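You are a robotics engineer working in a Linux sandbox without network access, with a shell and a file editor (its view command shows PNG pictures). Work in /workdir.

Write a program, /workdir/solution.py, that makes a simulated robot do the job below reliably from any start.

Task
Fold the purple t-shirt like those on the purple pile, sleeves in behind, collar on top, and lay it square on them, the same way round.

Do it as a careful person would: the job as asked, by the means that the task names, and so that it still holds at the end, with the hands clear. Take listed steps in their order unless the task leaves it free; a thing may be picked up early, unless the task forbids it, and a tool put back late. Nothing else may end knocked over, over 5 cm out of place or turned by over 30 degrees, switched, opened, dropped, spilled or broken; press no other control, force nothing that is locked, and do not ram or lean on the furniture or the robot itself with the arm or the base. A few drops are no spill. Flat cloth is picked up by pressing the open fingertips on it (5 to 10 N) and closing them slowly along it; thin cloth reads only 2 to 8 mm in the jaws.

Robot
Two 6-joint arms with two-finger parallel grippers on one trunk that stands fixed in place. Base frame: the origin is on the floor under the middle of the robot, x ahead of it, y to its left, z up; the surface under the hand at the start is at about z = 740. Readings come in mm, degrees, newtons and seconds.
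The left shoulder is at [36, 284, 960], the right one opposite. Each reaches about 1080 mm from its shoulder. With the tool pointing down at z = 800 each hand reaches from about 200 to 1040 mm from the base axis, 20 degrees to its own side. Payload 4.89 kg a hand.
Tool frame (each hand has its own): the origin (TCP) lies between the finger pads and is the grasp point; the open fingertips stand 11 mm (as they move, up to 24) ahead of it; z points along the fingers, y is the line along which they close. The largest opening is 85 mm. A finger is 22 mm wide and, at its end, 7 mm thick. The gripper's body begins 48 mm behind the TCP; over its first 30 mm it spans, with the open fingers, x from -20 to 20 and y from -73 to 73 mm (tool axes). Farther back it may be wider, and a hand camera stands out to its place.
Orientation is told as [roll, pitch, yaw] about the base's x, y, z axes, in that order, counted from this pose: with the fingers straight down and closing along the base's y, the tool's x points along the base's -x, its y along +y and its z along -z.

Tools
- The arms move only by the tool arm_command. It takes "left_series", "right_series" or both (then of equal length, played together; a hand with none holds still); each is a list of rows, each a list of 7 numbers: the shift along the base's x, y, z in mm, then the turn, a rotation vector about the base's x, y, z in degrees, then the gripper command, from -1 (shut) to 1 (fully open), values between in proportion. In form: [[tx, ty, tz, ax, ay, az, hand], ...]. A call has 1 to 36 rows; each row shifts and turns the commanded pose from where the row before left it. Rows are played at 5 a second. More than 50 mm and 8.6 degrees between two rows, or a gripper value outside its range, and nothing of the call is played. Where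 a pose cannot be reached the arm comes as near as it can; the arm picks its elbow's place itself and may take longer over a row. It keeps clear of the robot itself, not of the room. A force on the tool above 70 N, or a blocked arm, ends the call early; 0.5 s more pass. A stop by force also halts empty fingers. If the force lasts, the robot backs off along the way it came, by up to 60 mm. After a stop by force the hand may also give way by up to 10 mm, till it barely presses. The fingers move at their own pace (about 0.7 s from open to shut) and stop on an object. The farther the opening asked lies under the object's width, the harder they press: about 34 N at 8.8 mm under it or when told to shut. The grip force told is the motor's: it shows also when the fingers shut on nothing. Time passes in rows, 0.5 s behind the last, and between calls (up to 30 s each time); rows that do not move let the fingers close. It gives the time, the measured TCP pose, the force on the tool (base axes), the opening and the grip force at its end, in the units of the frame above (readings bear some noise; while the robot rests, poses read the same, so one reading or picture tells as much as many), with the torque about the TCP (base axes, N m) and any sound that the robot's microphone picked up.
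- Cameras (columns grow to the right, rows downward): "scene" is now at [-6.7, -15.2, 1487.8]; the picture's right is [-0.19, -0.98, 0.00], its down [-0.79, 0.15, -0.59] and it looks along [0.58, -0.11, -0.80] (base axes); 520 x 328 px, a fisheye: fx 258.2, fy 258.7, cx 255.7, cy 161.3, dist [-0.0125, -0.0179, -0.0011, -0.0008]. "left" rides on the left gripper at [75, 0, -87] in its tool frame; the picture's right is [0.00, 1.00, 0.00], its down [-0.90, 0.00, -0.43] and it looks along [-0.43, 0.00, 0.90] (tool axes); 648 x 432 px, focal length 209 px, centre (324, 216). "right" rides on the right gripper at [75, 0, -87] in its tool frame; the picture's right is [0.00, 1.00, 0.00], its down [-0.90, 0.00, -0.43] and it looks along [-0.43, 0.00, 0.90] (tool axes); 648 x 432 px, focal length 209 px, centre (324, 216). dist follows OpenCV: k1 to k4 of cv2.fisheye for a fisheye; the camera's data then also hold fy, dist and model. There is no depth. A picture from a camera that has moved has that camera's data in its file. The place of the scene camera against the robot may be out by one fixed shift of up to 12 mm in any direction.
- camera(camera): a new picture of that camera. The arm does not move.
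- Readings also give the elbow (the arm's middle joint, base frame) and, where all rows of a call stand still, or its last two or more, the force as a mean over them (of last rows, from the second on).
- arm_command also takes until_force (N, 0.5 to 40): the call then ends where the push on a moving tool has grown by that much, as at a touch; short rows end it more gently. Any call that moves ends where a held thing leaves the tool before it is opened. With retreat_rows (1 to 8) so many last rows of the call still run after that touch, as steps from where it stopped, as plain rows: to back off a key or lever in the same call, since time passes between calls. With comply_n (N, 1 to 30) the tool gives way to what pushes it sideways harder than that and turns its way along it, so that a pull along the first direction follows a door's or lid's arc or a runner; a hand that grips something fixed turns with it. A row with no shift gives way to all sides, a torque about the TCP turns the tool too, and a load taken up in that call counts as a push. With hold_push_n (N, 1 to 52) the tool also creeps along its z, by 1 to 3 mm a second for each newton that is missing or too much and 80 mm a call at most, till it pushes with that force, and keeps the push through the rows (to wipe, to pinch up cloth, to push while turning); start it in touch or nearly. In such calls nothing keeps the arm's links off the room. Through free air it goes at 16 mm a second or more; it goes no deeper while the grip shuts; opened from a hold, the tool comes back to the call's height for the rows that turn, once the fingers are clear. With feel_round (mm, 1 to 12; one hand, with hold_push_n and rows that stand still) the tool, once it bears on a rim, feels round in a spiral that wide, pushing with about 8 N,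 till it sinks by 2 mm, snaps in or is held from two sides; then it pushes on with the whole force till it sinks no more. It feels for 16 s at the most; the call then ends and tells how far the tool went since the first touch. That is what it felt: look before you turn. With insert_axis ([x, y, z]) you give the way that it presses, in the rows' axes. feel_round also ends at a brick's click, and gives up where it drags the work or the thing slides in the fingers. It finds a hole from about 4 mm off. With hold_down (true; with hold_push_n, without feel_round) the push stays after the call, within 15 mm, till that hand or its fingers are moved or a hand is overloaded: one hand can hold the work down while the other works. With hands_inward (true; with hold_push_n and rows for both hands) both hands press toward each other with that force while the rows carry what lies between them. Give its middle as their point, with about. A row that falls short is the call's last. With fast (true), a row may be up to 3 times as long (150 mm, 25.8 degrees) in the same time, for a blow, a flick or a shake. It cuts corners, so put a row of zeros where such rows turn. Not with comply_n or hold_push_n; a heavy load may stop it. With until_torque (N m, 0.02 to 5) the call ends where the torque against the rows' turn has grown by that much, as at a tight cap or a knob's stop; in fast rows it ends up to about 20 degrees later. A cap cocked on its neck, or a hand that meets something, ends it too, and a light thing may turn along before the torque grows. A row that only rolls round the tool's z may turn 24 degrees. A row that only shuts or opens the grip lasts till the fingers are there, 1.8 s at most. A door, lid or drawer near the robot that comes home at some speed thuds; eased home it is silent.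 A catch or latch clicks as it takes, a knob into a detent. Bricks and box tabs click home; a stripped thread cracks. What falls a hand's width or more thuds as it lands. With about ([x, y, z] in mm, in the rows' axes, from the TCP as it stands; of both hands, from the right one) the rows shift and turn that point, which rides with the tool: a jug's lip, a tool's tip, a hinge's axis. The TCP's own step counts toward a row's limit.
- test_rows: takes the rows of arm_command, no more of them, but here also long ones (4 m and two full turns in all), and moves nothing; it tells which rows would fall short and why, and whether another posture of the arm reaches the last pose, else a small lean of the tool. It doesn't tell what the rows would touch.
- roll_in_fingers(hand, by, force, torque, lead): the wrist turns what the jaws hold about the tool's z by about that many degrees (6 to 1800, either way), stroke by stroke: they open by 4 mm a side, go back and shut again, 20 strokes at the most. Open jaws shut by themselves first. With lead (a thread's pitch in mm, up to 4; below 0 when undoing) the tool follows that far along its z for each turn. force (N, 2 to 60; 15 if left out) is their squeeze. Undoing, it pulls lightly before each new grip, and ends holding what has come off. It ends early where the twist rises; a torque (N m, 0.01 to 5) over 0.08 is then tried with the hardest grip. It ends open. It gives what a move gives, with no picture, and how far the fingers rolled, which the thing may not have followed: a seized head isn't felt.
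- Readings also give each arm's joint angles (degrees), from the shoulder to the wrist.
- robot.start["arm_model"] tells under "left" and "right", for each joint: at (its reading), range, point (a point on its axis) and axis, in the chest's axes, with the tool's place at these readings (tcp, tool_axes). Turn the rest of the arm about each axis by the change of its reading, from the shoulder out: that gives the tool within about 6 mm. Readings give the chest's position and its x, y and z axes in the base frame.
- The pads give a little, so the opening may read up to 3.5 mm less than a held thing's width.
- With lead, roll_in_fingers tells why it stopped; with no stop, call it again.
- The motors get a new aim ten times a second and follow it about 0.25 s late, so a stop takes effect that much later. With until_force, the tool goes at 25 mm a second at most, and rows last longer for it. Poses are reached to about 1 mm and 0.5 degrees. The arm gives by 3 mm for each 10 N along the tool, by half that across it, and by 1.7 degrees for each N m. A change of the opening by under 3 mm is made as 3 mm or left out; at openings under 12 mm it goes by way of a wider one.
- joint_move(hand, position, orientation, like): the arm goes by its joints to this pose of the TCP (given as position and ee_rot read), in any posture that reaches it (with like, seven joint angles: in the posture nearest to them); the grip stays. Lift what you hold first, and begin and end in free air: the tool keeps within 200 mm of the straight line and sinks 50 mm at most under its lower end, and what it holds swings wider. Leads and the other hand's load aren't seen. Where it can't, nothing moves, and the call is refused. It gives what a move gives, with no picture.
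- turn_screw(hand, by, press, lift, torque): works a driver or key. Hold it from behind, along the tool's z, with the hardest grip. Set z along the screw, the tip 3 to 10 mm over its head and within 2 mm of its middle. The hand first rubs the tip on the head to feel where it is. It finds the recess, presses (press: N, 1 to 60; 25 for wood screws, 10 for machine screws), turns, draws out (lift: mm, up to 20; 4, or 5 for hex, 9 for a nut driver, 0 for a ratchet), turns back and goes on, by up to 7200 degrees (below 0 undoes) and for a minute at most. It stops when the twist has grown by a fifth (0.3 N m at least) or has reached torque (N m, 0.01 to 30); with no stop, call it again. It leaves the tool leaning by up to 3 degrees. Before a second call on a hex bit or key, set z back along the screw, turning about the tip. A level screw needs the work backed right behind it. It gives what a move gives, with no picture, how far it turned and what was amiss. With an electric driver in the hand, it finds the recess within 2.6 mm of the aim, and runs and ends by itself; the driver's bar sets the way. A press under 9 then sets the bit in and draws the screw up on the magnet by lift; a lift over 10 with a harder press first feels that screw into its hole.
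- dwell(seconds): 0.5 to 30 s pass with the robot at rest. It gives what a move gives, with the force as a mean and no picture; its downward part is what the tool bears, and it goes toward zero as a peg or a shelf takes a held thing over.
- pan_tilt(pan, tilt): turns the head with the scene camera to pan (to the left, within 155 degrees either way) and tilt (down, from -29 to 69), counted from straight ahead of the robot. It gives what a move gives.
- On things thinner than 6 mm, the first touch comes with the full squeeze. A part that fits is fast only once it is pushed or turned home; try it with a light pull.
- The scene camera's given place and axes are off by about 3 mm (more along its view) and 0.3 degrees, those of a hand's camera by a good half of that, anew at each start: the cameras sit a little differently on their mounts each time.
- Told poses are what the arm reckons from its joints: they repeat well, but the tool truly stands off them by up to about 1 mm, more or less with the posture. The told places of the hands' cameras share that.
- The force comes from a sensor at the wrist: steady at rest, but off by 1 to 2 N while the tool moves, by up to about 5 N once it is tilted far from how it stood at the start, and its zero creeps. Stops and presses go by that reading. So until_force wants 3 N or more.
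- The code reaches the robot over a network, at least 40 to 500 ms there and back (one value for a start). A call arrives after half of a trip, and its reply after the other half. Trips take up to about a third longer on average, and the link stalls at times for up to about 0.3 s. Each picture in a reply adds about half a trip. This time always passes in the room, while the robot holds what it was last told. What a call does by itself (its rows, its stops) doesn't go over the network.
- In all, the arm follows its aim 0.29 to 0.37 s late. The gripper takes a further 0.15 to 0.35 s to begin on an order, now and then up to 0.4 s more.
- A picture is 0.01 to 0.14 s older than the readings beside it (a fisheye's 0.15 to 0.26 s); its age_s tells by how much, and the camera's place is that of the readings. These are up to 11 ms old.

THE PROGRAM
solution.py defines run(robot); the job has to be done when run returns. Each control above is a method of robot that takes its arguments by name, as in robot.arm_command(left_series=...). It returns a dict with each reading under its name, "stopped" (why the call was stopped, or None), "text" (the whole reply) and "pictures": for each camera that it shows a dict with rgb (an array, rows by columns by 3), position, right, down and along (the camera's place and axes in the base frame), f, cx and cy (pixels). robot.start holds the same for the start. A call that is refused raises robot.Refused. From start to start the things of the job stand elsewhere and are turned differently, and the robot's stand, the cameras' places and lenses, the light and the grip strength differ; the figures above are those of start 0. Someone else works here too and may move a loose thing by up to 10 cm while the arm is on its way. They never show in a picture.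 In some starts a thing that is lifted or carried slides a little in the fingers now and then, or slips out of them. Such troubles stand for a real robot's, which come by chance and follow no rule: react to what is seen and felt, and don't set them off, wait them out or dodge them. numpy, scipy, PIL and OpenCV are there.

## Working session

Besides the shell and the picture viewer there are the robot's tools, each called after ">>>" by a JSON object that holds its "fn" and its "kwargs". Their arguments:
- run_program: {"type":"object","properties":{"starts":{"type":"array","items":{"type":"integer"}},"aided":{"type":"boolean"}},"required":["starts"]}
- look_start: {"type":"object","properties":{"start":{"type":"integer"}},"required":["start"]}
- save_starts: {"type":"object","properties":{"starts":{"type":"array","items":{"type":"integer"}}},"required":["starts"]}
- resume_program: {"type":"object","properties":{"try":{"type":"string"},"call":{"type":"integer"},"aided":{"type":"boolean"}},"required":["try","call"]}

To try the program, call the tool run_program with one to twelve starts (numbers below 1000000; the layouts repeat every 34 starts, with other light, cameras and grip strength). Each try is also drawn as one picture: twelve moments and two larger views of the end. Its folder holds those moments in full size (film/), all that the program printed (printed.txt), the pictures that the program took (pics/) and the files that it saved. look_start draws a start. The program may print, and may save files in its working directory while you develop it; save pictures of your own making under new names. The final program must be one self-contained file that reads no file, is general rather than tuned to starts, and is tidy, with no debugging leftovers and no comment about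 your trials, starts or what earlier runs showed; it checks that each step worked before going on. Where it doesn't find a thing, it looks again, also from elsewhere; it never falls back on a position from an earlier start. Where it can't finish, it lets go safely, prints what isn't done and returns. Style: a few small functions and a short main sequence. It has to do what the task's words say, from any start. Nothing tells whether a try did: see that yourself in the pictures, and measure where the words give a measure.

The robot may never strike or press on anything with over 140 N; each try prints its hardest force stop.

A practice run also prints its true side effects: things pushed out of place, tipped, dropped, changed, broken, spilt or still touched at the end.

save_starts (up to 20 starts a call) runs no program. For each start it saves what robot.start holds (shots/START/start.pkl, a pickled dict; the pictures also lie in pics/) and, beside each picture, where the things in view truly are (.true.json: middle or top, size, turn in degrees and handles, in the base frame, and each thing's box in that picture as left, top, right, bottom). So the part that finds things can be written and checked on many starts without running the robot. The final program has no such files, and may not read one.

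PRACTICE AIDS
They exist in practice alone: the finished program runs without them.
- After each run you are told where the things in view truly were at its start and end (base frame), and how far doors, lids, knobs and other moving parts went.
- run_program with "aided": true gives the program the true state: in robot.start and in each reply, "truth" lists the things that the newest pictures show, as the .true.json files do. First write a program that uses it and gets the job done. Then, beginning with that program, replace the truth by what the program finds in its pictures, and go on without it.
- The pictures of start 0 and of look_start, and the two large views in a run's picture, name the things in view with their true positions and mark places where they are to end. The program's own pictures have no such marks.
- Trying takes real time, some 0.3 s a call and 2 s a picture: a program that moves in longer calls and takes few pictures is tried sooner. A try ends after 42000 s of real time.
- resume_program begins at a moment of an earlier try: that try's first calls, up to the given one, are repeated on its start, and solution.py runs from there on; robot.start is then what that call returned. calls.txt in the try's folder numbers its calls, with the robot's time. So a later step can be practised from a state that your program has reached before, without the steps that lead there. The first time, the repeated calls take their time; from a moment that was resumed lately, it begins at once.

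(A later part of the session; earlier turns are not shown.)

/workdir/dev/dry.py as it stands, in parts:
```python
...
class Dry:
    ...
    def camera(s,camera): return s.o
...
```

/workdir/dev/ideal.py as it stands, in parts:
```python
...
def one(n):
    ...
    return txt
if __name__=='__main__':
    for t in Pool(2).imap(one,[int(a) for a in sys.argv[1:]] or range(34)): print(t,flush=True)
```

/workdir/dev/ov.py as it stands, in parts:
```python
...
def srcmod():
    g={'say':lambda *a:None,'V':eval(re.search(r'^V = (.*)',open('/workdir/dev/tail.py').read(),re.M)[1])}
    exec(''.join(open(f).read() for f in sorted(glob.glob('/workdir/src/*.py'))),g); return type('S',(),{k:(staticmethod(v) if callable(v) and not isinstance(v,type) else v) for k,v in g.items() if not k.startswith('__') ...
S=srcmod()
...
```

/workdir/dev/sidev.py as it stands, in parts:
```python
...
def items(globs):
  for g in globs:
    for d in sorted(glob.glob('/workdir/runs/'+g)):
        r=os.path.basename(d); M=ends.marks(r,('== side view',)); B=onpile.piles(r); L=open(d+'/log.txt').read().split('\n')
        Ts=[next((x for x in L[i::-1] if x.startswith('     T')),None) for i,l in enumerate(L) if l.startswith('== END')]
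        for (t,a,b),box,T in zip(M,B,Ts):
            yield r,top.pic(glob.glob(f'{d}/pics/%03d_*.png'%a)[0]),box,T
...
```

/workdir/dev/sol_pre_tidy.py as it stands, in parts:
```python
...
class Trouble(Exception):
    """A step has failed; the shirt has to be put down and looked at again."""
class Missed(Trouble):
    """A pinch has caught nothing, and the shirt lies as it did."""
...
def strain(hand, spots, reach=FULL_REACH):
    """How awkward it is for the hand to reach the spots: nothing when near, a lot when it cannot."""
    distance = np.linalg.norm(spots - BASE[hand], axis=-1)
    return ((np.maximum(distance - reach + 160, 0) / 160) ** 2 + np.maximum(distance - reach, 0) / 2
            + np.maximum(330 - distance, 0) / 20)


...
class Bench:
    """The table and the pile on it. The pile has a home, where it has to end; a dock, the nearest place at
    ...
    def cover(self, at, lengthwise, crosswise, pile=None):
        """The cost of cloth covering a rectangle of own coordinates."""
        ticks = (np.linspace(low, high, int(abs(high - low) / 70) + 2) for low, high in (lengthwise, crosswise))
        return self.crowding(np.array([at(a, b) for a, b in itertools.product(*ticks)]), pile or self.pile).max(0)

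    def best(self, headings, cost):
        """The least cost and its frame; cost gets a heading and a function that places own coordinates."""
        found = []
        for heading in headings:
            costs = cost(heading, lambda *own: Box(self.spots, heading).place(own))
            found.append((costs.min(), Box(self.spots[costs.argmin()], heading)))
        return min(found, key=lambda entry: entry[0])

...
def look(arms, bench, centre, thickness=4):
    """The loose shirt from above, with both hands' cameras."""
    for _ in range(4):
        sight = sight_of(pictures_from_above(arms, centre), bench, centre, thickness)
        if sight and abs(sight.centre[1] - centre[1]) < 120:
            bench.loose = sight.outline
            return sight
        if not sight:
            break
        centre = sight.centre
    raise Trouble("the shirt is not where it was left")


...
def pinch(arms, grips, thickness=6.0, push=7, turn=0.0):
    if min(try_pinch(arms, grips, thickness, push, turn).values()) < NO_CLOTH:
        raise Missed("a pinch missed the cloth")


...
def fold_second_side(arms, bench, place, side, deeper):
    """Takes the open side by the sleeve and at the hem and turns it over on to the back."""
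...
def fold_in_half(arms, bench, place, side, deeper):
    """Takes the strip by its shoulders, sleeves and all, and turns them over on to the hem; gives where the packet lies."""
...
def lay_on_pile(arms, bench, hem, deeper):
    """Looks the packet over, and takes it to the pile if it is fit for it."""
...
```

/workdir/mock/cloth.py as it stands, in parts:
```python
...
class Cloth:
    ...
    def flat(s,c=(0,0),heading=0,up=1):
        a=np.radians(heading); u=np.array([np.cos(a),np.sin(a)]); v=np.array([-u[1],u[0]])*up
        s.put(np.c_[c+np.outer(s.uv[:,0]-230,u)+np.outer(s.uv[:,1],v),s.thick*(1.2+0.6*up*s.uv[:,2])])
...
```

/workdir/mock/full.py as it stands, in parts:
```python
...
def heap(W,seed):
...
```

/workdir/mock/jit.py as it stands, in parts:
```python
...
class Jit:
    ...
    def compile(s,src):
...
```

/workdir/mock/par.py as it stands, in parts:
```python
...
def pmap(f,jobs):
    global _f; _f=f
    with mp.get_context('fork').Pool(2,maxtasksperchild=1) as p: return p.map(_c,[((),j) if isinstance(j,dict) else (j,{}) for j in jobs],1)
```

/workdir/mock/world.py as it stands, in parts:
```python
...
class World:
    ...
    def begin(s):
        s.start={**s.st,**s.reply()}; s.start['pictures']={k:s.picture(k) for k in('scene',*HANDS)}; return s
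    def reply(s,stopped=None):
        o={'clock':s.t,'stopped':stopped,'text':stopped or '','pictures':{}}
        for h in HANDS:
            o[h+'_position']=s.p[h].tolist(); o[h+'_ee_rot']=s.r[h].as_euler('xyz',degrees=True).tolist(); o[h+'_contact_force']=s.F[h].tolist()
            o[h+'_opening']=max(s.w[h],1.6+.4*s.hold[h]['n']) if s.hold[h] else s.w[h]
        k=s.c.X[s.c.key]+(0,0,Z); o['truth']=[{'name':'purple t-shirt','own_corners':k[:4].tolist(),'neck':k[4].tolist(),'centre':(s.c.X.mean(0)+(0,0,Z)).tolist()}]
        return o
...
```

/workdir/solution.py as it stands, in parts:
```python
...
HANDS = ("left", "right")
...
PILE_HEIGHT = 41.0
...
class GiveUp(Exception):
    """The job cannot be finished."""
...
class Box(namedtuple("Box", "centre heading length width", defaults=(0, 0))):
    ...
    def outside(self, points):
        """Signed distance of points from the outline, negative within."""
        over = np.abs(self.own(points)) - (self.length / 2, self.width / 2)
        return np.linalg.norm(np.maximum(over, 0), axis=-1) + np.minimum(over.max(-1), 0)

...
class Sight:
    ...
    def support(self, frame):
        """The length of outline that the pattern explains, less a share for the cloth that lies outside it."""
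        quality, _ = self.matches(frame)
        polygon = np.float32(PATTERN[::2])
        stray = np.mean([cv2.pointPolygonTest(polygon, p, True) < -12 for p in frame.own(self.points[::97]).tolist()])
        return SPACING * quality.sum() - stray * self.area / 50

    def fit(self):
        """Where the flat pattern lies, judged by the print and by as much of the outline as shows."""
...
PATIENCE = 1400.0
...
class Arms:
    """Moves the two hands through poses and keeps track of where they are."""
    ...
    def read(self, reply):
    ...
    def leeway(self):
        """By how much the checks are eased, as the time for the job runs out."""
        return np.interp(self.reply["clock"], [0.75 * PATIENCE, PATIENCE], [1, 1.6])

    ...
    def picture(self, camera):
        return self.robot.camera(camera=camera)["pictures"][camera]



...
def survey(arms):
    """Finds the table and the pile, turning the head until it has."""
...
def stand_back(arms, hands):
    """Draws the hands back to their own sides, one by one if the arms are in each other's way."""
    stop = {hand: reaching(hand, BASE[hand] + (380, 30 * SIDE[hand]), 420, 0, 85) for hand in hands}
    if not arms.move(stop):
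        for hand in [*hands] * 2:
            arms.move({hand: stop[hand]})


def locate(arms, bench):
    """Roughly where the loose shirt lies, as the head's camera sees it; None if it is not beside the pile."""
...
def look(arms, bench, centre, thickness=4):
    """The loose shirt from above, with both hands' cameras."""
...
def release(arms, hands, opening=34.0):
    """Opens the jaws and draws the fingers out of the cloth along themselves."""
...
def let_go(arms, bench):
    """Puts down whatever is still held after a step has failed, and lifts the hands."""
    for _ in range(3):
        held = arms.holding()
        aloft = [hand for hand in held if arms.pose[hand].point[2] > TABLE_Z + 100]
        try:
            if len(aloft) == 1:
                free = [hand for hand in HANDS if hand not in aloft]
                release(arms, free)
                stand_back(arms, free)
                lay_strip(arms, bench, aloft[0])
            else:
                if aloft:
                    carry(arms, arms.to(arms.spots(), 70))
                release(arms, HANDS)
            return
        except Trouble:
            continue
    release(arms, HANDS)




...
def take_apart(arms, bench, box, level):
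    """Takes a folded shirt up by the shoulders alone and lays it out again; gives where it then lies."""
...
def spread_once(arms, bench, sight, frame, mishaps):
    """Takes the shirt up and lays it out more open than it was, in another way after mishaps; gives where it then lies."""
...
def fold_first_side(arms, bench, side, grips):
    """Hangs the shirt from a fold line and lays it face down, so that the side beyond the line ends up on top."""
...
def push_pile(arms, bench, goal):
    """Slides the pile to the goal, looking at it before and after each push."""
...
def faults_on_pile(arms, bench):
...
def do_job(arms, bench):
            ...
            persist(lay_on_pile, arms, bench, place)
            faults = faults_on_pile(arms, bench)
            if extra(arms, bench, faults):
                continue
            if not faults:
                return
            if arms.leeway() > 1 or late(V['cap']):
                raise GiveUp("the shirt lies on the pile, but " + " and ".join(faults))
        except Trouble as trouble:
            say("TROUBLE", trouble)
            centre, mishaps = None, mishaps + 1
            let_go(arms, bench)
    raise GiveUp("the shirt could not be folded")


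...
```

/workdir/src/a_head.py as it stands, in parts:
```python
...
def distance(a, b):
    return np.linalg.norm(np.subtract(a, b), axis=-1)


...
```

```bash
cd /workdir; cat > src/j_main.py <<'EOF'


# ---------------------------------------------------------------- the job

def persist(step, arms, *arguments):
    """Does a step, looking anew and pinching deeper if a pinch catches nothing."""
    for deeper in (0, 7):
        try:
            return step(arms, *arguments, deeper)
        except Missed:
            say("missed")
            release(arms)
    return step(arms, *arguments, 14)


def fetch(arms, bench):
    """Where the loose shirt lies; one that was badly laid on the pile is taken off it first."""
    centre = locate(arms, bench)
    if centre is not None:
        return centre
    if not bench.laden:
        raise GiveUp("the loose shirt was not found")
    return take_apart(arms, bench, bench.pile, PILE_HEIGHT)


def make_room(arms, bench, sight):
    """Slides the pile to its parking place, if it has one."""
    bench.laden = bench.laden and bench.pile.outside(sight.points).min() < 45
    if bench.park:
        push_pile(arms, bench, bench.park)


def finish_and_stack(arms, bench, place, side):
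    """Makes the other two folds and lays the shirt on the pile; tells whether it lies neatly there."""
    strip = persist(fold_second_side, arms, bench, place, side)
    packet = persist(fold_in_half, arms, bench, strip, side)
    persist(lay_on_pile, arms, bench, packet)
    faults = faults_on_pile(arms, bench)
    if faults and arms.leeway() > 1:
        raise GiveUp("the shirt lies on the pile, but " + " and ".join(faults))
    return not faults


def do_job(arms, bench):
    """Spreads the shirt out until it can be folded, and begins again until it lies neatly on the pile."""
    centre, mishaps = None, 0
    while arms.reply["clock"] < PATIENCE:
        try:
            sight = look(arms, bench, fetch(arms, bench) if centre is None else centre)
            frame, centre = sight.fit(), None
            make_room(arms, bench, sight)
            say("LOOK", "area", sight.area, "support", round(sight.support(frame)), frame)
            line = mishaps < 2 and fold_line(bench, sight, frame, arms.leeway(), 10 * mishaps)
            if not line:
                centre, mishaps = spread_once(arms, bench, sight, frame, mishaps), 0
                continue
            place, mishaps = fold_first_side(arms, bench, *line), 0
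            if finish_and_stack(arms, bench, place, line[0]):
                return
        except Trouble as trouble:
            say("TROUBLE", trouble)
            centre, mishaps = None, mishaps + 1
            let_go(arms, bench)
    raise GiveUp("the shirt could not be folded")


def run(robot):
    arms, bench = Arms(robot), None
    try:
        bench = survey(arms)
        do_job(arms, bench)
    except GiveUp as reason:
        print("Not done:", reason)
    if bench:
        push_pile(arms, bench, bench.home)
        if distance(bench.pile.centre, bench.home.centre) > 45:
            print("Not done: the pile is not back in its place")
    stand_back(arms)
EOF
cat > dev/mk.py <<'EOF'
import sys,glob,os,re
def source(tail=None,only=None):
    s=''.join(open(f).read() for f in sorted(glob.glob('/workdir/src/*.py')) if not only or os.path.basename(f)[0] in only)
    return s+(open(tail).read() if tail else '')
def final():
    s=''.join(l for l in source().splitlines(True) if not re.match(r'\s*say\(',l))
    return s.replace('except Trouble as trouble:','except Trouble:')
def module(tail=None,only=None,src=None):
    import types,linecache
    m=types.ModuleType('sol'); src=src or source(tail,only); name='<sol %s %s %d>'%(tail,only,len(src)); linecache.cache[name]=(len(src),None,src.splitlines(True),name); exec(compile(src,name,'exec'),m.__dict__); return m
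if __name__=='__main__':
    s=source(sys.argv[1]) if len(sys.argv)>1 else final()
    compile(s,'solution.py','exec'); open('/workdir/solution.py','w').write(s)
EOF
cp dev/tail.py dev/old/tail_pre.py
cat > dev/tail.py <<'EOF'


import os, time
V = dict(cap=6300, redo=5200, peek=1)
T0 = [None]
def late(limit): return T0[0] is not None and time.time() - T0[0] > limit
OUT = [None]
def say(*a):
    if OUT[0]: print('==', *a, file=OUT[0], flush=True)
class Log:
    def __init__(s,r):
        s.r=r; s.start=r.start; s.Refused=r.Refused; s.t0=time.time(); s.n=0; s.last=None; s.note(r.start,'start')
    def note(s,o,tag):
        T=[t for t in o.get('truth') or [] if t['name']=='purple t-shirt']; P=[t for t in o.get('truth') or [] if t['name'].startswith('folded')]
        f=lambda v:' '.join('%.0f'%x for x in v); p=lambda *a:print(*a,file=OUT[0],flush=True)
        if 'clock' not in o: p('#%d %s'%(s.n,tag)); return o
        p('#%d %s t=%.1f real=%.0f'%(s.n,tag,o['clock'],time.time()-s.t0),*['%s(%s|%s|F %s|o %.1f)'%(h[0],f(o[h+'_position']),f(o[h+'_ee_rot']),f(o[h+'_contact_force']),o[h+'_opening']) for h in HANDS],(o['stopped'] or '')[:120])
        for line in o.get('text','').split('\n'):
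            if 'short' in line or 'could not' in line or 'sound' in line: p('     !',line[:200])
        if T:
            t=' '.join(['     T',' | '.join(f(c) for c in T[0].get('own_corners',[])),'N',f(T[0].get('neck',[])),str({k:v for k,v in T[0].items() if k not in('name','own_corners','neck','box')})])
            if t!=s.last: p(t)
            s.last=t
        if P and tag.startswith(('start','camera s')): p('     P',[(q['centre'],q['yaw']+90) for q in P])
        return o
    def __getattr__(s,k):
        def call(**kw):
            s.n+=1
            return s.note(getattr(s.r,k)(**kw),k[:6]+' '+(kw.get('camera') or ''))
        return call
run_plain = run
def peek(arms):
    if OUT[0] and V['peek']: arms.picture('scene'); say('peek')
_fold_line, _finish, _pat_down = fold_line, finish_and_stack, pat_down
def fold_line(*a):
    line = _fold_line(*a)
    if late(V['cap'] + 900 * bool(line)): raise GiveUp('dev cap')
    return line
def finish_and_stack(arms, bench, *a):
    done = _finish(arms, bench, *a)
    if not done and late(V['cap']): raise GiveUp('dev cap, faults')
    return done and (late(V['redo']) or T0[0] is None)
def pat_down(arms, pile, lengthwise):
    if lengthwise > 0: peek(arms)
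    _pat_down(arms, pile, lengthwise)
def run(robot):
    OUT[0] = open('log.txt', 'w'); np.set_printoptions(suppress=True, precision=1, linewidth=200, legacy='1.25'); T0[0] = time.time()
    say(V); log = Log(robot)
    run_plain(log)
    log.camera(camera='scene'); say('FINAL')
EOF
grep -n "peek\|trial\|extra(" keep/src_pre_tidy/*.py; cat dev/ideal.py dev/plans.py | head -80; cat /tmp/r1.py /tmp/r3.py; cat mock/par.py
```

```text
keep/src_pre_tidy/h_fold.py:196:    if trial(arms, bench, sight, packet, hem):
keep/src_pre_tidy/h_fold.py:241:        peek(arms)
keep/src_pre_tidy/i_main.py:52:            if extra(arms, bench, faults):
"""ideal kinematic chain of hangs per layout: python3 dev/ideal.py LAYOUTS"""
import sys,types; sys.path[:0]=['/workdir/dev','/workdir/mock','/workdir']
import numpy as np,cv2,solution as S
from layouts import all_layouts
from multiprocessing import Pool
def sight(F,up):
    g=S.Grid(F.place((230,0)),420,2.5); m=np.zeros(g.points.shape[:2],np.uint8); cv2.fillPoly(m,[np.int32(g.pixels(F.place(S.PATTERN)))],1)
    o=F.own(g.points); pale=(np.linalg.norm(o-S.MOON,axis=-1)<56)&(np.linalg.norm(o-S.BITE,axis=-1)>45)&up
    return S.Sight(g,m>0,pale,np.zeros_like(pale))
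N={455:'S',400:'D',490:'H',510:'A'}
def chain(b,F,up,held=None):
    b.hangs.clear(); txt=''; arms=types.SimpleNamespace(held_near=lambda p:False)
    for k in range(12):
        s=sight(F,up); real=S.side_grips
        S.side_grips=lambda s_,f,side,*a:None if side==held else real(s_,f,side,*a)
        line=S.fold_line(b,s,F,1.15,0); S.side_grips=real
        if line: return txt+'[%s%+d %.0f]'%(next(iter(line[1]))[0],line[0],b.plans[next(iter(line[1])),line[0]][0])
        H=S.holds(arms,b,s,F)
        if not H: return txt+'none'
        hang,G=H[0]; b.hangs.append(hang); l,r=(G[h].spot for h in S.HANDS); w=np.linalg.norm(l-r)
        face_up=int(np.sign(S.across(l-r)@(l-s.centre)))*(1 if up else -1)
        P={sd:S.plan_lay(b,hang,w,sd) for sd in (1,-1)}; sd=min(P,key=lambda sd:P[sd][0]+S.FACE_DOWN*(sd!=face_up)); L=P[sd][1]
        o=F.own(np.array([l,r])); held=int(np.sign(o[:,1].mean())) if hang is S.BY_SIDE else None
        nup=sd==face_up
        if nup!=up: o=o*(1,-1); held=held and -held
        l2,r2=L.place((0,sd*w/2)),L.place((0,-sd*w/2)); h=S.bearing(l2-r2)-S.bearing(o[0]-o[1]); F=S.Box(S.Box(l2,h).place(-o[0]),h); up=nup
        txt+=N[hang.depth]+('' if up else '!')
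    return txt+'LOOP'
def one(n):
    l=all_layouts()[n]; b=S.Bench(S.Box(*l['table']),S.Box(l['pile'][0],l['pile'][1],215,200))
    if b.park: b.plan_round(b.park)
    txt='%2d %s plans %s '%(n,'park' if b.park else '    ',' '.join('%4.1f'%v[0] for v in b.plans.values()))
    for hang,a,w in ((S.BY_HEM,12,300),(S.BY_SHOULDERS,440,220)):
        for sd in (1,-1):
            L=S.plan_lay(b,hang,w,sd)[1]; h=L.heading+180*(a>100); F=S.Box(S.Box(L.centre,h).place((-a,0)),h)
            txt+=' | %s%+d '%(N[hang.depth],sd)+chain(b,F,True)
    return txt
if __name__=='__main__':
    for t in Pool(2).imap(one,[int(a) for a in sys.argv[1:]] or range(34)): print(t,flush=True)
import sys,time;sys.path[:0]=['/workdir/dev','/workdir/mock','/workdir']
from layouts import all_layouts,canvas,px,mont
import numpy as np,cv2,solution as S
from multiprocessing import Pool
K=7.
def draw(im,frame,poly,col): cv2.polylines(im,[px(frame.place(poly),K)],True,col,1)
def lay(bench,hang,width,side):
    return S.plan_lay(bench,hang,width,side)
def one(n):
    l=all_layouts()[n]; t=time.time(); b=S.Bench(S.Box(*l['table']),S.Box(l['pile'][0],l['pile'][1],215,200)); t=time.time()-t; ims=[]; txt=f'{n} t{t:.1f} '
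    for hang,w in ((S.BY_ANY,460),(S.BY_HEM,330),(S.BY_SHOULDERS,220),(S.BY_SIDE,430)):
        im=canvas(l,K)
        for side,col in ((1,(0,120,0)),(-1,(0,0,0))):
            c,f=lay(b,hang,w,side); m=w/2+hang.margin; d=min(hang.depth,460)
            draw(im,f,[(0,m),(d,m),(d,-m),(0,-m)],col)
            for h,cc in zip(S.HANDS,((255,0,0),(0,0,255))): cv2.circle(im,px(f.place((0,side*S.SIDE[h]*w/2)),K),3,cc,-1)
            txt+='%5.1f'%c
        txt+=' |'; ims.append(im)
    for hand in S.HANDS:
        im=canvas(l,K)
        for side,col in ((1,(0,120,0)),(-1,(0,0,0))):
            c,f=b.plans[hand,side]; draw(im,f,S.PATTERN[S.PATTERN[:,1]*side>-102],col); txt+='%5.1f'%c
        ims.append(im)
    return txt,ims
if __name__=='__main__':
    ns=[int(a) for a in sys.argv[1:]] or range(34)
    R=Pool(2).map(one,ns)
    print('any+- | hem | shoulders | side | left+- right+-')
    for t,_ in R: print(t)
    cv2.imwrite('/tmp/m.png',mont(sum((i for _,i in R),[]),6,None,[n for n in ns for _ in range(6)]))
import sys;sys.path.insert(0,'/workdir/mock')
from full import *
show(pmap(one,[dict(n=n,seed=s,flat=1,V=dict(cap=200,pat=1,redo=-1,**v)) for n,s,v in((13,1,dict()),(19,2,dict(dip3=7, open4=60)))]),9)
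import sys;sys.path.insert(0,'/workdir/mock')
from full import *
def go(n,case):
    S=mk.module('/workdir/dev/tail.py'); S.OUT[0]=open('/tmp/mock_%d.txt'%n,'w'); np.set_printoptions(suppress=True,precision=1,linewidth=200); S.variants('start%d'%n); S.T0[0]=time.time()
    W=World(n,1); B=S.Bench(W.table,W.pile)
    _,F=B.best([170],lambda h,at:10*B.cover(at,(-230,230),(-250,250))+S.strain('left',at(0,0),900)+S.strain('right',at(0,0),1000)); W.c.flat(F.centre,170,1); W.c.run(.3)
    W.begin(); arms=S.Arms(S.Log(W)); b=S.survey(arms); s=S.look(arms,b,F.centre)
    try:
        if case==0:
            line=S.fold_line(b,s,s.fit(),1.5,0); p=S.fold_first_side(arms,b,*line); S.V.update(first_tol=50,crease2=1,strip_tol=80)
            p=S.fold_second_side(arms,b,p,line[0],0)
            S.push_pile(arms,b,b.dock); S.take_apart(arms,b,S.Box(p.place((350,0)),p.heading+180),0)
        else:
            pk=S.Box(F.centre,0,230,207); hem=S.Box(pk.place((100,0)),0)
            while S.trial(arms,b,s,pk,hem): pass
    except S.Trouble as e: print('trouble',e)
    print(n,W.t,W.notes)
pmap(go,[(3,0),(4,1)])
import multiprocessing as mp,traceback
def _c(a):
    try: return _f(*a[0],**a[1])
    except Exception: traceback.print_exc(); return None
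def pmap(f,jobs):
    global _f; _f=f
    with mp.get_context('fork').Pool(2,maxtasksperchild=1) as p: return p.map(_c,[((),j) if isinstance(j,dict) else (j,{}) for j in jobs],1)
```

```bash
cd /workdir; sed -n 236,245p keep/src_pre_tidy/h_fold.py; cat > /tmp/eq.py <<'EOF'
import sys;sys.path.insert(0,'/workdir/mock')
from full import *
def go(n,seed,flat,which,cap):
    S=mk.module(src=open('/workdir/dev/sol_pre_tidy.py').read()) if which=='old' else mk.module('/workdir/dev/tail.py')
    S.peek=lambda a:None; S.V['redo']=-1; S.PATIENCE=cap
    if which=='old': S.extra=lambda *a:False
    S.OUT[0]=open('/tmp/eq_%d_%d_%s.txt'%(n,seed,which),'w'); np.set_printoptions(suppress=True,precision=1,linewidth=200)
    np.random.seed(0); W=World(n,seed)
    if flat==1:
        N=mk.module('/workdir/dev/tail.py')
        r=np.random.RandomState(seed); B=N.Bench(W.table,W.pile); h=r.uniform(0,360)
        _,F=B.best([h],lambda h,at:10*B.cover(at,(-230,230),(-250,250))+N.strain('left',at(0,0),900)+N.strain('right',at(0,0),1000)); W.c.flat(F.centre,h,1); W.c.run(0.3)
    else: heap(W,seed)
    W.begin(); t=time.time(); S.run_plain(S.Log(W))
    print(n,seed,which,'t=%.0f real=%.0f'%(W.t,time.time()-t),W.notes,flush=True)
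jobs=[tuple(map(int,a.split(':'))) for a in sys.argv[1:]]
pmap(go,[(n,s,f,w,c) for n,s,f,c in jobs for w in('old','new')])
EOF
timeout 560 python3 /tmp/eq.py 13:1:1:260 2>&1 | tail -20; for w in old new; do grep '^#' /tmp/eq_13_1_$w.txt | sed 's/real=[0-9]*//' > /tmp/$w.c; done; wc -l /tmp/old.c /tmp/new.c; diff /tmp/old.c /tmp/new.c | head -20
```

```text
    def stop(lengthwise, height):
        spots = {hand: pile.place((lengthwise, SIDE[hand] * 78)) for hand in HANDS}
        return {hand: reaching(hand, spot, level + height, pile.heading + SIDE[hand] * 25 * (np.linalg.norm(spot - BASE[hand]) < UPRIGHT_REACH), 30)
                for hand, spot in spots.items()}
    for lengthwise in (78, -88):
        peek(arms)
        arms.move(stop(lengthwise, 110), stop(lengthwise, 45))
        arms.move(stop(lengthwise, V["pat"]), step=10)
        arms.move(stop(lengthwise, 110))

Not done: the shirt could not be folded
13 1 new t=287 real=234 [(23.2, 'pressed into table right'), (57.1, 'pressed into table right'), (58.3, 'missed pinch right'), (124.3, 'pressed into table left'), (124.4, 'pulling hard right 8'), (124.4, 'pressed into table left'), (124.6, 'pulling hard left 7'), (135.8, 'pressed into table right'), (137.0, 'missed pinch right'), (146.8, 'pressed into table right'), (148.0, 'missed pinch right'), (258.0, 'pulling hard right 6')]
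Not done: the shirt could not be folded
13 1 old t=270 real=274 [(23.2, 'pressed into table right'), (57.1, 'pressed into table right'), (58.3, 'missed pinch right'), (124.3, 'pressed into table left'), (124.4, 'pulling hard right 8'), (124.4, 'pressed into table left'), (124.6, 'pulling hard left 7'), (135.8, 'pressed into table right'), (137.0, 'missed pinch right'), (146.8, 'pressed into table right'), (148.0, 'missed pinch right'), (215.3, 'pressed into table left'), (215.4, 'pulling hard left 10'), (215.4, 'pressed into table left'), (215.6, 'pulling hard left 11'), (223.8, 'pressed into table left'), (225.0, 'missed pinch left'), (234.1, 'pressed into table left'), (235.2, 'missed pinch left'), (239.2, 'pressed into table left'), (240.2, 'missed pinch left'), (244.4, 'pressed into table left'), (245.5, 'missed pinch left'), (250.1, 'pressed into table left'), (251.1, 'missed pinch left'), (256.0, 'pressed into table left'), (257.0, 'missed pinch left')]
  154 /tmp/old.c
  152 /tmp/new.c
  306 total
71c71
< #70 arm_co  t=127.0  l(289 -78 887|-0 -0 109|F 0 -0 0|o 34.0) r(438 -226 887|-0 -0 169|F -0 0 0|o 34.0) 
---
> #70 arm_co  t=127.0  l(289 -78 887|-0 -0 109|F 0 -0 0|o 34.0) r(438 -226 887|0 0 169|F -0 0 0|o 34.0) 
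92c92
< #91 arm_co  t=161.7  l(397 155 765|-0 -0 -3|F -0 -0 0|o 2.6) r(249 -45 765|-0 -0 -53|F 0 -0 2|o 4.4) 
---
> #91 arm_co  t=161.7  l(397 155 765|-0 -0 -3|F -0 -0 0|o 2.6) r(249 -45 765|-0 -0 -53|F 0 0 2|o 4.4) 
94,154c94,152
< #93 arm_co  t=167.6  l(802 344 1212|-0 -2 18|F -0 -2 -0|o 2.6) r(717 40 1211|11 -7 -32|F 0 2 -1|o 4.4) stopped: the force on the tool changed by as much as was asked
< #94 camera scene t=167.8  l(802 344 1212|-0 -2 18|F -0 -2 -0|o 2.6) r(717 40 1211|11 -7 -32|F 1 2 -1|o 4.4) 
< #95 arm_co  t=172.7  l(708 421 772|-0 -0 -12|F -1 -1 0|o 2.6) r(493 206 772|0 -0 -61|F 1 1 2|o 4.4) 
< #96 arm_co  t=173.5  l(708 421 772|-0 -0 -12|F -0 -0 0|o 34.0) r(493 206 772|0 -0 -61|F 0 0 0|o 34.0) 
< #97 arm_co  t=174.6  l(708 421 887|0 0 -12|F -0 -0 0|o 34.0) r(493 206 887|0 -0 -61|F 0 0 0|o 34.0) 
< #98 arm_co  t=178.9  l(756 288 1192|-0 -0 -90|F -0 -0 0|o 85.0) r(752 26 1192|-11 -5 90|F 0 0 0|o 85.0) 
< #99 camera left t=179.1  l(756 288 1192|-0 -0 -90|F -0 -0 0|o 85.0) r(752 26 1192|-11 -5 90|F 0 0 0|o 85.0) 
< #100 camera right t=179.3  l(756 288 1192|-0 -0 -90|F -0 -0 0|o 85.0) r(752 26 1192|-11 -5 90|F 0 0 0|o 85.0) 
< #101 arm_co  t=184.0  l(647 414 770|-0 -0 53|F -0 -0 0|o 40.0) r(750 108 770|-0 -0 62|F 0 0 0|o 40.0) 
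< #102 arm_co  t=186.1  l(647 414 765|-0 -0 53|F 0 -0 0|o 2.4) r(750 108 765|-0 -0 62|F -0 0 0|o 2.4) 
< #103 arm_co  t=189.0  l(801 342 1212|-1 -2 19|F -0 -0 -0|o 2.4) r(718 43 1211|-1 -12 29|F 0 0 -0|o 2.4) 
```

```bash
cd /workdir; for w in old new; do grep '^#' /tmp/eq_13_1_$w.txt | sed 's/real=[0-9]*//; s/-0\b/0/g' > /tmp/$w.c; done; diff /tmp/old.c /tmp/new.c | head -8; sed -n 92,96p /tmp/new.c; grep '==' /tmp/eq_13_1_old.txt | cut -c1-170 | head -40; echo; grep '==' /tmp/eq_13_1_new.txt | cut -c1-170| head -40
```

```text
94,154c94,152
< #93 arm_co  t=167.6  l(802 344 1212|0 -2 18|F 0 -2 0|o 2.6) r(717 40 1211|11 -7 -32|F 0 2 -1|o 4.4) stopped: the force on the tool changed by as much as was asked
< #94 camera scene t=167.8  l(802 344 1212|0 -2 18|F 0 -2 0|o 2.6) r(717 40 1211|11 -7 -32|F 1 2 -1|o 4.4) 
< #95 arm_co  t=172.7  l(708 421 772|0 0 -12|F -1 -1 0|o 2.6) r(493 206 772|0 0 -61|F 1 1 2|o 4.4) 
< #96 arm_co  t=173.5  l(708 421 772|0 0 -12|F 0 0 0|o 34.0) r(493 206 772|0 0 -61|F 0 0 0|o 34.0) 
< #97 arm_co  t=174.6  l(708 421 887|0 0 -12|F 0 0 0|o 34.0) r(493 206 887|0 0 -61|F 0 0 0|o 34.0) 
< #98 arm_co  t=178.9  l(756 288 1192|0 0 -90|F 0 0 0|o 85.0) r(752 26 1192|-11 -5 90|F 0 0 0|o 85.0) 
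< #99 camera left t=179.1  l(756 288 1192|0 0 -90|F 0 0 0|o 85.0) r(752 26 1192|-11 -5 90|F 0 0 0|o 85.0) 
#91 arm_co  t=161.7  l(397 155 765|0 0 -3|F 0 0 0|o 2.6) r(249 -45 765|0 0 -53|F 0 0 2|o 4.4) 
#92 arm_co  t=165.6  l(792 306 1212|0 0 18|F 0 0 0|o 2.6) r(726 77 1211|14 -8 -32|F 0 0 -1|o 4.4) 
#93 arm_co  t=167.7  l(802 345 1212|0 -2 18|F -1 -2 0|o 2.6) r(717 39 1211|11 -7 -32|F 1 2 -1|o 4.4) stopped: the force on the tool changed by as much as was asked
#94 camera scene t=167.9  l(802 345 1212|0 -2 18|F -1 -2 0|o 2.6) r(717 39 1211|11 -7 -32|F 1 2 -1|o 4.4) 
#95 arm_co  t=172.8  l(661 357 772|0 0 3|F -1 -1 0|o 2.6) r(508 92 772|0 0 -46|F 1 1 3|o 4.4) 
== pushed Box(centre=array([462.6, -63.5]), heading=np.float64(315.78855007904986), length=np.float64(241.84943044312362), width=np.float64(212.58509269940208))
== pushed Box(centre=array([ 690.1, -280.6]), heading=np.float64(315.78855007904986), length=np.float64(241.84943044312362), width=np.float64(212.58509269940208))
== LOOK area 167731.25 print 4425.0 support 1600 Box(centre=array([1087.1,   63.1]), heading=np.float64(150.18645058026067), length=0, width=0)
== side 1 [0.  0.  0.1 0.  0.  0. ]
== side -1 [0.  0.  0.2 0.  0.  0. ]
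== plan 4.578490421860029 Box(centre=array([926.6, -32.9]), heading=np.int64(150), length=0, width=0) 1 ['left', 'right']
== op1 reads [3.2, 2.8000000000000003]
== crease 0.019 -126 bent 2.0
== second: nape [453.  90.] 0.87 seam 219 hem -8 tip [317. 351.] creases 0.016
== TROUBLE the open side does not lie flat
== LOOK area 175131.25 print 2675.0 support -1361 Box(centre=array([228.6, 172.5]), heading=np.float64(326.49163694465057), length=0, width=0)
== side 1 [1.8 2.5 8.1 3.9 3.1 0.3]
== side -1 [0.3 2.4 4.8 3.9 0.  0.3]
== holds [(np.float64(5.3), 455), (np.float64(9.4), 510), (np.float64(9.4), 510), (np.float64(10.0), 400), (np.float64(10.8), 510)]
== TROUBLE a pinch missed the cloth
== LOOK area 174112.5 print 2637.5 support -1365 Box(centre=array([232.3, 175.2]), heading=np.float64(325.0384379598988), length=0, width=0)
== holds [(np.float64(9.4), 510), (np.float64(9.4), 510), (np.float64(10.8), 510), (np.float64(10.8), 510), (np.float64(11.0), 510)]
== print pixels 3
== lay 7.4 Box(centre=array([1030.1,   75.6]), heading=np.int64(165), length=0, width=0) -1 1 415.4855923378426
== LOOK area 116562.5 print 0.0 support 754 Box(centre=array([ 938.3, -133.3]), heading=np.float64(78.10755492269898), length=0, width=0)
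== holds [(np.float64(2.7), 400), (np.float64(10.6), 510), (np.float64(12.4), 510), (np.float64(22.1), 400), (np.float64(22.5), 510)]
== print pixels 220
== lay 2.5 Box(centre=array([924.1,  73.1]), heading=np.int64(135), length=0, width=0) -1 -1 420.86856966467184
== LOOK area 90987.5 print 725.0 support 407 Box(centre=array([748.1,  -9.7]), heading=np.float64(35.8257612172776), length=0, width=0)
== holds [(np.float64(12.2), 510), (np.float64(12.6), 510), (np.float64(13.9), 510)]
== print pixels 0
== lay 1.3 Box(centre=array([ 363.5, -152.1]), heading=np.int64(45), length=0, width=0) 1 1 210.0773743803001
== LOOK area 90556.25 print 1243.75 support 590 Box(centre=array([512.9,  49.3]), heading=np.float64(225.3519452904591), length=0, width=0)
== holds [(np.float64(3.7), 490), (np.float64(12.9), 510), (np.float64(13.1), 510), (np.float64(13.9), 400), (np.float64(13.9), 510)]
== TROUBLE a pinch missed the cloth
== LOOK area 90268.75 print 962.5 support 632 Box(centre=array([513.7,  44.4]), heading=np.float64(223.67092020323602), length=0, width=0)
== holds [(np.float64(8.4), 490), (np.float64(11.5), 400), (np.float64(13.1), 510), (np.float64(14.1), 400), (np.float64(14.7), 400)]
== TROUBLE a pinch missed the cloth
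== LOOK area 90150.0 print 912.5 support 642 Box(centre=array([514.3,  44.1]), heading=np.float64(223.4242295509336), length=0, width=0)
== holds [(np.float64(9.6), 490), (np.float64(11.4), 400), (np.float64(11.9), 510), (np.float64(13.8), 510), (np.float64(14.1), 400)]
== print pixels 10
== lay 2.1 Box(centre=array([600.2, 313.1]), heading=np.int64(-45), length=0, width=0) 1 1 303.76276825982166
== LOOK area 73843.75 print 3881.25 support 189 Box(centre=array([657.6,   0.4]), heading=np.float64(113.0031370749299), length=0, width=0)
== holds [(np.float64(8.2), 400), (np.float64(9.5), 455), (np.float64(12.7), 510), (np.float64(17.7), 400), (np.float64(21.1), 510)]
== print pixels 68

== pushed Box(centre=array([462.6, -63.5]), heading=np.float64(315.78855007904986), length=np.float64(241.84943044312362), width=np.float64(212.58509269940208))
== pushed Box(centre=array([ 690.1, -280.6]), heading=np.float64(315.78855007904986), length=np.float64(241.84943044312362), width=np.float64(212.58509269940208))
== LOOK area 167731.25 support 1600 Box(centre=array([1087.1,   63.1]), heading=np.float64(150.18645058026067), length=0, width=0)
== side 1 [0.  0.  0.1 0.  0.  0. ]
== side -1 [0.  0.  0.2 0.  0.  0. ]
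== plan 4.57849042186003 Box(centre=array([926.6, -32.9]), heading=np.int64(150), length=0, width=0) 1 ['left', 'right']
== op1 reads [3.2, 2.8000000000000003]
== crease 0.019 -126 bent 2.0
== second: nape [453.  90.] seam 219 hem -8 tip [317. 351.] faults [0.8 0.6 0.2 0.1 1.4]
== TROUBLE the open side does not lie flat
== LOOK area 175131.25 support -1361 Box(centre=array([228.6, 172.5]), heading=np.float64(326.49163694465057), length=0, width=0)
== side 1 [1.8 2.5 8.1 3.9 3.1 0.3]
== side -1 [0.3 2.4 4.8 3.9 0.  0.3]
== holds [(np.float64(5.3), 455), (np.float64(9.4), 510), (np.float64(9.4), 510), (np.float64(10.0), 400), (np.float64(10.8), 510)]
== TROUBLE a pinch missed the cloth
== LOOK area 174112.5 support -1365 Box(centre=array([232.3, 175.2]), heading=np.float64(325.0384379598988), length=0, width=0)
== holds [(np.float64(9.4), 510), (np.float64(9.4), 510), (np.float64(10.8), 510), (np.float64(10.8), 510), (np.float64(11.0), 510)]
== lay 7.4 Box(centre=array([1030.1,   75.6]), heading=np.int64(165), length=0, width=0) -1 1 415.48559233784215
== LOOK area 116562.5 support 754 Box(centre=array([ 938.3, -133.3]), heading=np.float64(78.10755492269898), length=0, width=0)
== holds [(np.float64(2.7), 400), (np.float64(10.6), 510), (np.float64(12.4), 510), (np.float64(22.1), 400), (np.float64(22.5), 510)]
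== lay 2.5 Box(centre=array([924.1,  73.1]), heading=np.int64(135), length=0, width=0) -1 -1 420.868569664673
== LOOK area 90987.5 support 407 Box(centre=array([748.1,  -9.7]), heading=np.float64(35.8257612172776), length=0, width=0)
== holds [(np.float64(12.2), 510), (np.float64(12.6), 510), (np.float64(13.9), 510)]
== lay 1.3 Box(centre=array([ 363.5, -152.1]), heading=np.int64(45), length=0, width=0) 1 1 210.07737438030105
== LOOK area 90556.25 support 590 Box(centre=array([512.9,  49.3]), heading=np.float64(225.3519452904591), length=0, width=0)
== holds [(np.float64(3.7), 490), (np.float64(12.9), 510), (np.float64(13.1), 510), (np.float64(13.9), 400), (np.float64(13.9), 510)]
== TROUBLE a pinch missed the cloth
== LOOK area 90268.75 support 632 Box(centre=array([513.7,  44.4]), heading=np.float64(223.67092020323602), length=0, width=0)
== holds [(np.float64(8.4), 490), (np.float64(11.5), 400), (np.float64(13.1), 510), (np.float64(14.1), 400), (np.float64(14.7), 400)]
== TROUBLE a pinch missed the cloth
== LOOK area 90150.0 support 642 Box(centre=array([514.3,  44.1]), heading=np.float64(223.4242295509336), length=0, width=0)
== holds [(np.float64(9.6), 490), (np.float64(11.4), 400), (np.float64(11.9), 510), (np.float64(13.8), 510), (np.float64(14.1), 400)]
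== lay 2.1 Box(centre=array([584.6, 224.4]), heading=np.int64(-30), length=0, width=0) 1 1 305.85955595868364
== LOOK area 78318.75 support 366 Box(centre=array([522.7, 228.1]), heading=np.float64(331.4109632862232), length=0, width=0)
== holds [(np.float64(14.0), 510), (np.float64(14.1), 510), (np.float64(14.2), 510), (np.float64(19.5), 510)]
== lay 1.4 Box(centre=array([926.6, -32.9]), heading=np.int64(135), length=0, width=0) -1 -1 236.55462171854194
== LOOK area 85937.5 support 28 Box(centre=array([ 975.2, -147.8]), heading=np.float64(133.51959274442356), length=0, width=0)
== holds [(np.float64(4.9), 455), (np.float64(15.3), 510), (np.float64(17.3), 400), (np.float64(20.1), 510), (np.float64(24.3), 490)]
== lay 5.5 Box(centre=array([582.1, 330.4]), heading=np.int64(-45), length=0, width=0) 1 1 230.1426026270481
== LOOK area 80618.75 support 212 Box(centre=array([829.7,   5.4]), heading=np.float64(136.96436607143184), length=0, width=0)
```

```bash
cd /workdir; cat > /tmp/eq2.py <<'EOF'
import sys;sys.path.insert(0,'/workdir/mock')
from full import *
def go(n,which):
    src=open('/workdir/dev/sol_pre_tidy.py').read() if which=='old' else mk.source('/workdir/dev/tail.py')
    src=src.replace('raise Trouble(','print(').replace('raise Missed(','print(')
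    S=mk.module(src=src); N=mk.module('/workdir/dev/tail.py')
    S.peek=lambda a:None
    S.OUT[0]=open('/tmp/eq2_%s.txt'%which,'w'); np.set_printoptions(suppress=True,precision=1,linewidth=200,legacy='1.25')
    W=World(n,1); B=N.Bench(W.table,W.pile)
    _,F=B.best([170],lambda h,at:10*B.cover(at,(-230,230),(-250,250))+N.strain('left',at(0,0),900)+N.strain('right',at(0,0),1000)); W.c.flat(F.centre,170,1); W.c.run(.3)
    W.begin(); arms=S.Arms(S.Log(W)); b=S.survey(arms); s=S.look(arms,b,F.centre)
    line=S.fold_line(b,s,s.fit(),1.15 if which=='old' else 1,0); p=S.fold_first_side(arms,b,*line)
    p=S.fold_second_side(arms,b,p,line[0],0); p=S.fold_in_half(arms,b,p,line[0],0); S.lay_on_pile(arms,b,p,0)
    print(S.faults_on_pile(arms,b)); S.push_pile(arms,b,b.home); S.take_apart(arms,b,b.pile,S.PILE_HEIGHT)
    print(n,which,W.t,W.notes)
pmap(go,[(int(sys.argv[1]),w) for w in('old','new')])
EOF
timeout 560 python3 /tmp/eq2.py 4 2>&1 | tail -30;  for w in old new; do grep '^#' /tmp/eq2_$w.txt | sed 's/real=[0-9]*//; s/-0\b/0/g' > /tmp/$w.c; done; wc -l /tmp/old.c /tmp/new.c; diff /tmp/old.c /tmp/new.c | cut -c1-150 | head -40
```

```text
the sides are not folded straight
the shirt is not folded square
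['its collar is out of place', 'a part sticks out', 'it is bunched up']
4 old 120.97999999999307 [(78.1, 'hands collide -17'), (83.1, 'hands collide -17')]
the sides are not folded straight
the shirt is not folded square
['its print is not on top', 'it is bunched up']
4 new 115.57999999999414 [(62.6, 'pulling hard left 6'), (77.9, 'hands collide -17'), (82.9, 'hands collide -17'), (97.3, 'missed pinch left')]
   73 /tmp/old.c
   69 /tmp/new.c
  142 total
33,73c33,69
< #32 arm_co  t=52.7  l(828 175 894|0 0 -138|F 0 0 0|o 24.0) r(775 53 895|0 0 102|F 0 0 0|o 24.0) 
< #33 arm_co  t=54.8  l(699 278 1192|0 0 -90|F 0 0 0|o 85.0) r(698 18 1192|-4 -2 90|F 0 0 0|o 85.0) 
< #34 camera left t=55.0  l(699 278 1192|0 0 -90|F 0 0 0|o 85.0) r(698 18 1192|-4 -2 90|F 0 0 0|o 85.0) 
< #35 camera right t=55.2  l(699 278 1192|0 0 -90|F 0 0 0|o 85.0) r(698 18 1192|-4 -2 90|F 0 0 0|o 85.0) 
< #36 arm_co  t=57.3  l(699 278 1192|0 0 -90|F 0 0 0|o 85.0) r(484 -225 1012|0 0 90|F 0 0 0|o 85.0) 
< #37 camera right t=57.5  l(699 278 1192|0 0 -90|F 0 0 0|o 85.0) r(484 -225 1012|0 0 90|F 0 0 0|o 85.0) 
< #38 arm_co  t=60.4  l(847 163 781|-6 0 -93|F 0 0 0|o 64.0) r(766 14 781|6 0 37|F 0 0 0|o 64.0) 
< #39 arm_co  t=63.1  l(847 163 762|-6 0 -93|F -1 -2 5|o 6.0) r(766 14 762|6 0 37|F 1 2 2|o 3.6) 
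< #40 arm_co  t=66.0  l(695 237 1039|0 0 -93|F -1 -1 0|o 6.0) r(620 98 1039|0 0 37|F 1 1 0|o 3.6) 
< #41 arm_co  t=70.1  l(339 -220 1050|0 0 -47|F 0 -1 0|o 6.0) r(387 -371 1050|0 0 83|F 0 1 0|o 3.6) 
< #42 arm_co  t=73.8  l(513 -162 819|-7 3 -47|F 1 -1 1|o 6.0) r(561 -313 819|7 3 84|F 0 1 1|o 3.6) 
< #43 arm_co  t=74.6  l(513 -162 819|-7 3 -47|F 0 0 0|o 40.0) r(561 -313 819|7 3 84|F 0 0 0|o 40.0) 
< #44 arm_co  t=75.7  l(515 -161 934|0 0 -47|F 0 0 0|o 40.0) r(563 -312 934|0 0 83|F 0 0 0|o 40.0) 
< #45 arm_co  t=79.0  l(533 -156 848|0 0 43|F 0 0 0|o 30.0) r(582 -304 848|0 0 -7|F 0 0 0|o 30.0) 
< #46 arm_co  t=80.3  l(533 -156 817|0 0 43|F 0 0 0|o 30.0) r(582 -304 817|0 0 -7|F 0 0 0|o 30.0) 
< #47 arm_co  t=81.2  l(533 -156 913|0 0 43|F 0 0 0|o 30.0) r(582 -304 913|0 0 -7|F 0 0 0|o 30.0) 
< #48 arm_co  t=82.9  l(376 -209 848|0 0 43|F 0 0 0|o 30.0) r(425 -357 848|0 0 -7|F 0 0 0|o 30.0) 
< #49 arm_co  t=84.2  l(376 -209 817|0 0 43|F 0 0 0|o 30.0) r(425 -357 817|0 0 -7|F 0 0 0|o 30.0) 
< #50 arm_co  t=85.1  l(376 -209 913|0 0 43|F 0 0 0|o 30.0) r(425 -357 913|0 0 -7|F 0 0 0|o 30.0) 
< #51 arm_co  t=89.0  l(484 -125 1192|0 0 -90|F 0 0 0|o 85.0) r(484 -385 1192|0 0 90|F 0 0 0|o 85.0) 
< #52 camera left t=89.2  l(484 -125 1192|0 0 -90|F 0 0 0|o 85.0) r(484 -385 1192|0 0 90|F 0 0 0|o 85.0) 
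< #53 camera right t=89.4  l(484 -125 1192|0 0 -90|F 0 0 0|o 85.0) r(484 -385 1192|0 0 90|F 0 0 0|o 85.0) 
< #54 arm_co  t=92.5  l(372 -77 864|0 -65 -58|F 0 0 0|o 85.0) r(484 -385 1192|0 0 90|F 0 0 0|o 85.0) 
< #55 camera left t=92.7  l(372 -77 864|0 -65 -58|F 0 0 0|o 85.0) r(484 -385 1192|0 0 90|F 0 0 0|o 85.0) 
< #56 arm_co  t=94.2  l(372 -77 1064|0 -65 -58|F 0 0 0|o 85.0) r(484 -385 1192|0 0 90|F 0 0 0|o 85.0) 
< #57 arm_co  t=96.9  l(524 -155 825|0 0 -72|F 0 0 0|o 28.0) r(576 -311 825|0 0 108|F 0 0 0|o 28.0) 
< #58 arm_co  t=98.7  l(524 -155 808|0 0 -72|F 0 0 4|o 7.4) r(576 -311 808|0 0 108|F 0 0 1|o 3.6) 
< #59 arm_co  t=99.5  l(524 -155 808|0 0 -72|F 0 0 0|o 34.0) r(576 -311 808|0 0 108|F 0 0 0|o 34.0) 
< #60 arm_co  t=100.6  l(524 -155 923|0 0 -72|F 0 0 0|o 34.0) r(576 -311 923|0 0 108|F 0 0 0|o 34.0) 
< #61 arm_co  t=101.7  l(505 -161 825|0 0 -72|F 0 0 0|o 23.0) r(557 -317 825|0 0 108|F 0 0 0|o 28.0) 
< #62 arm_co  t=103.6  l(505 -161 808|0 0 -72|F 0 -1 2|o 7.2) r(557 -317 808|0 0 108|F 0 0 1|o 4.8) 
< #63 arm_co  t=104.4  l(505 -161 808|0 0 -72|F 0 0 0|o 34.0) r(557 -317 808|0 0 108|F 0 0 0|o 34.0) 
< #64 arm_co  t=105.5  l(505 -161 923|0 0 -72|F 0 0 0|o 34.0) r(557 -317 923|0 0 108|F 0 0 0|o 34.0) 
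< #65 arm_co  t=106.6  l(524 -155 825|0 0 -72|F 0 0 0|o 18.0) r(576 -311 825|0 0 108|F 0 0 0|o 28.0) 
< #66 arm_co  t=108.4  l(524 -155 808|0 0 -72|F 0 -1 3|o 4.2) r(576 -311 808|0 0 108|F 0 0 1|o 4.4) 
< #67 arm_co  t=112.3  l(656 166 1267|0 0 -75|F 0 0 0|o 4.2) r(690 20 1267|-12 -2 105|F 0 0 0|o 4.4) 
< #68 arm_co  t=113.4  l(652 180 1267|0 0 -75|F 0 -1 0|o 4.2) r(694 6 1267|-12 -2 105|F 0 1 0|o 4.4) 
< #69 camera scene t=113.6  l(652 180 1267|0 0 -75|F 0 -1 0|o 4.2) r(694 6 1267|-12 -2 105|F 0 1 0|o 4.4) 
< #70 arm_co  t=119.1  l(735 417 772|0 0 -60|F 0 -1 1|o 4.2) r(812 263 769|-29 -2 121|F -1 1 1|o 4.4) 
```

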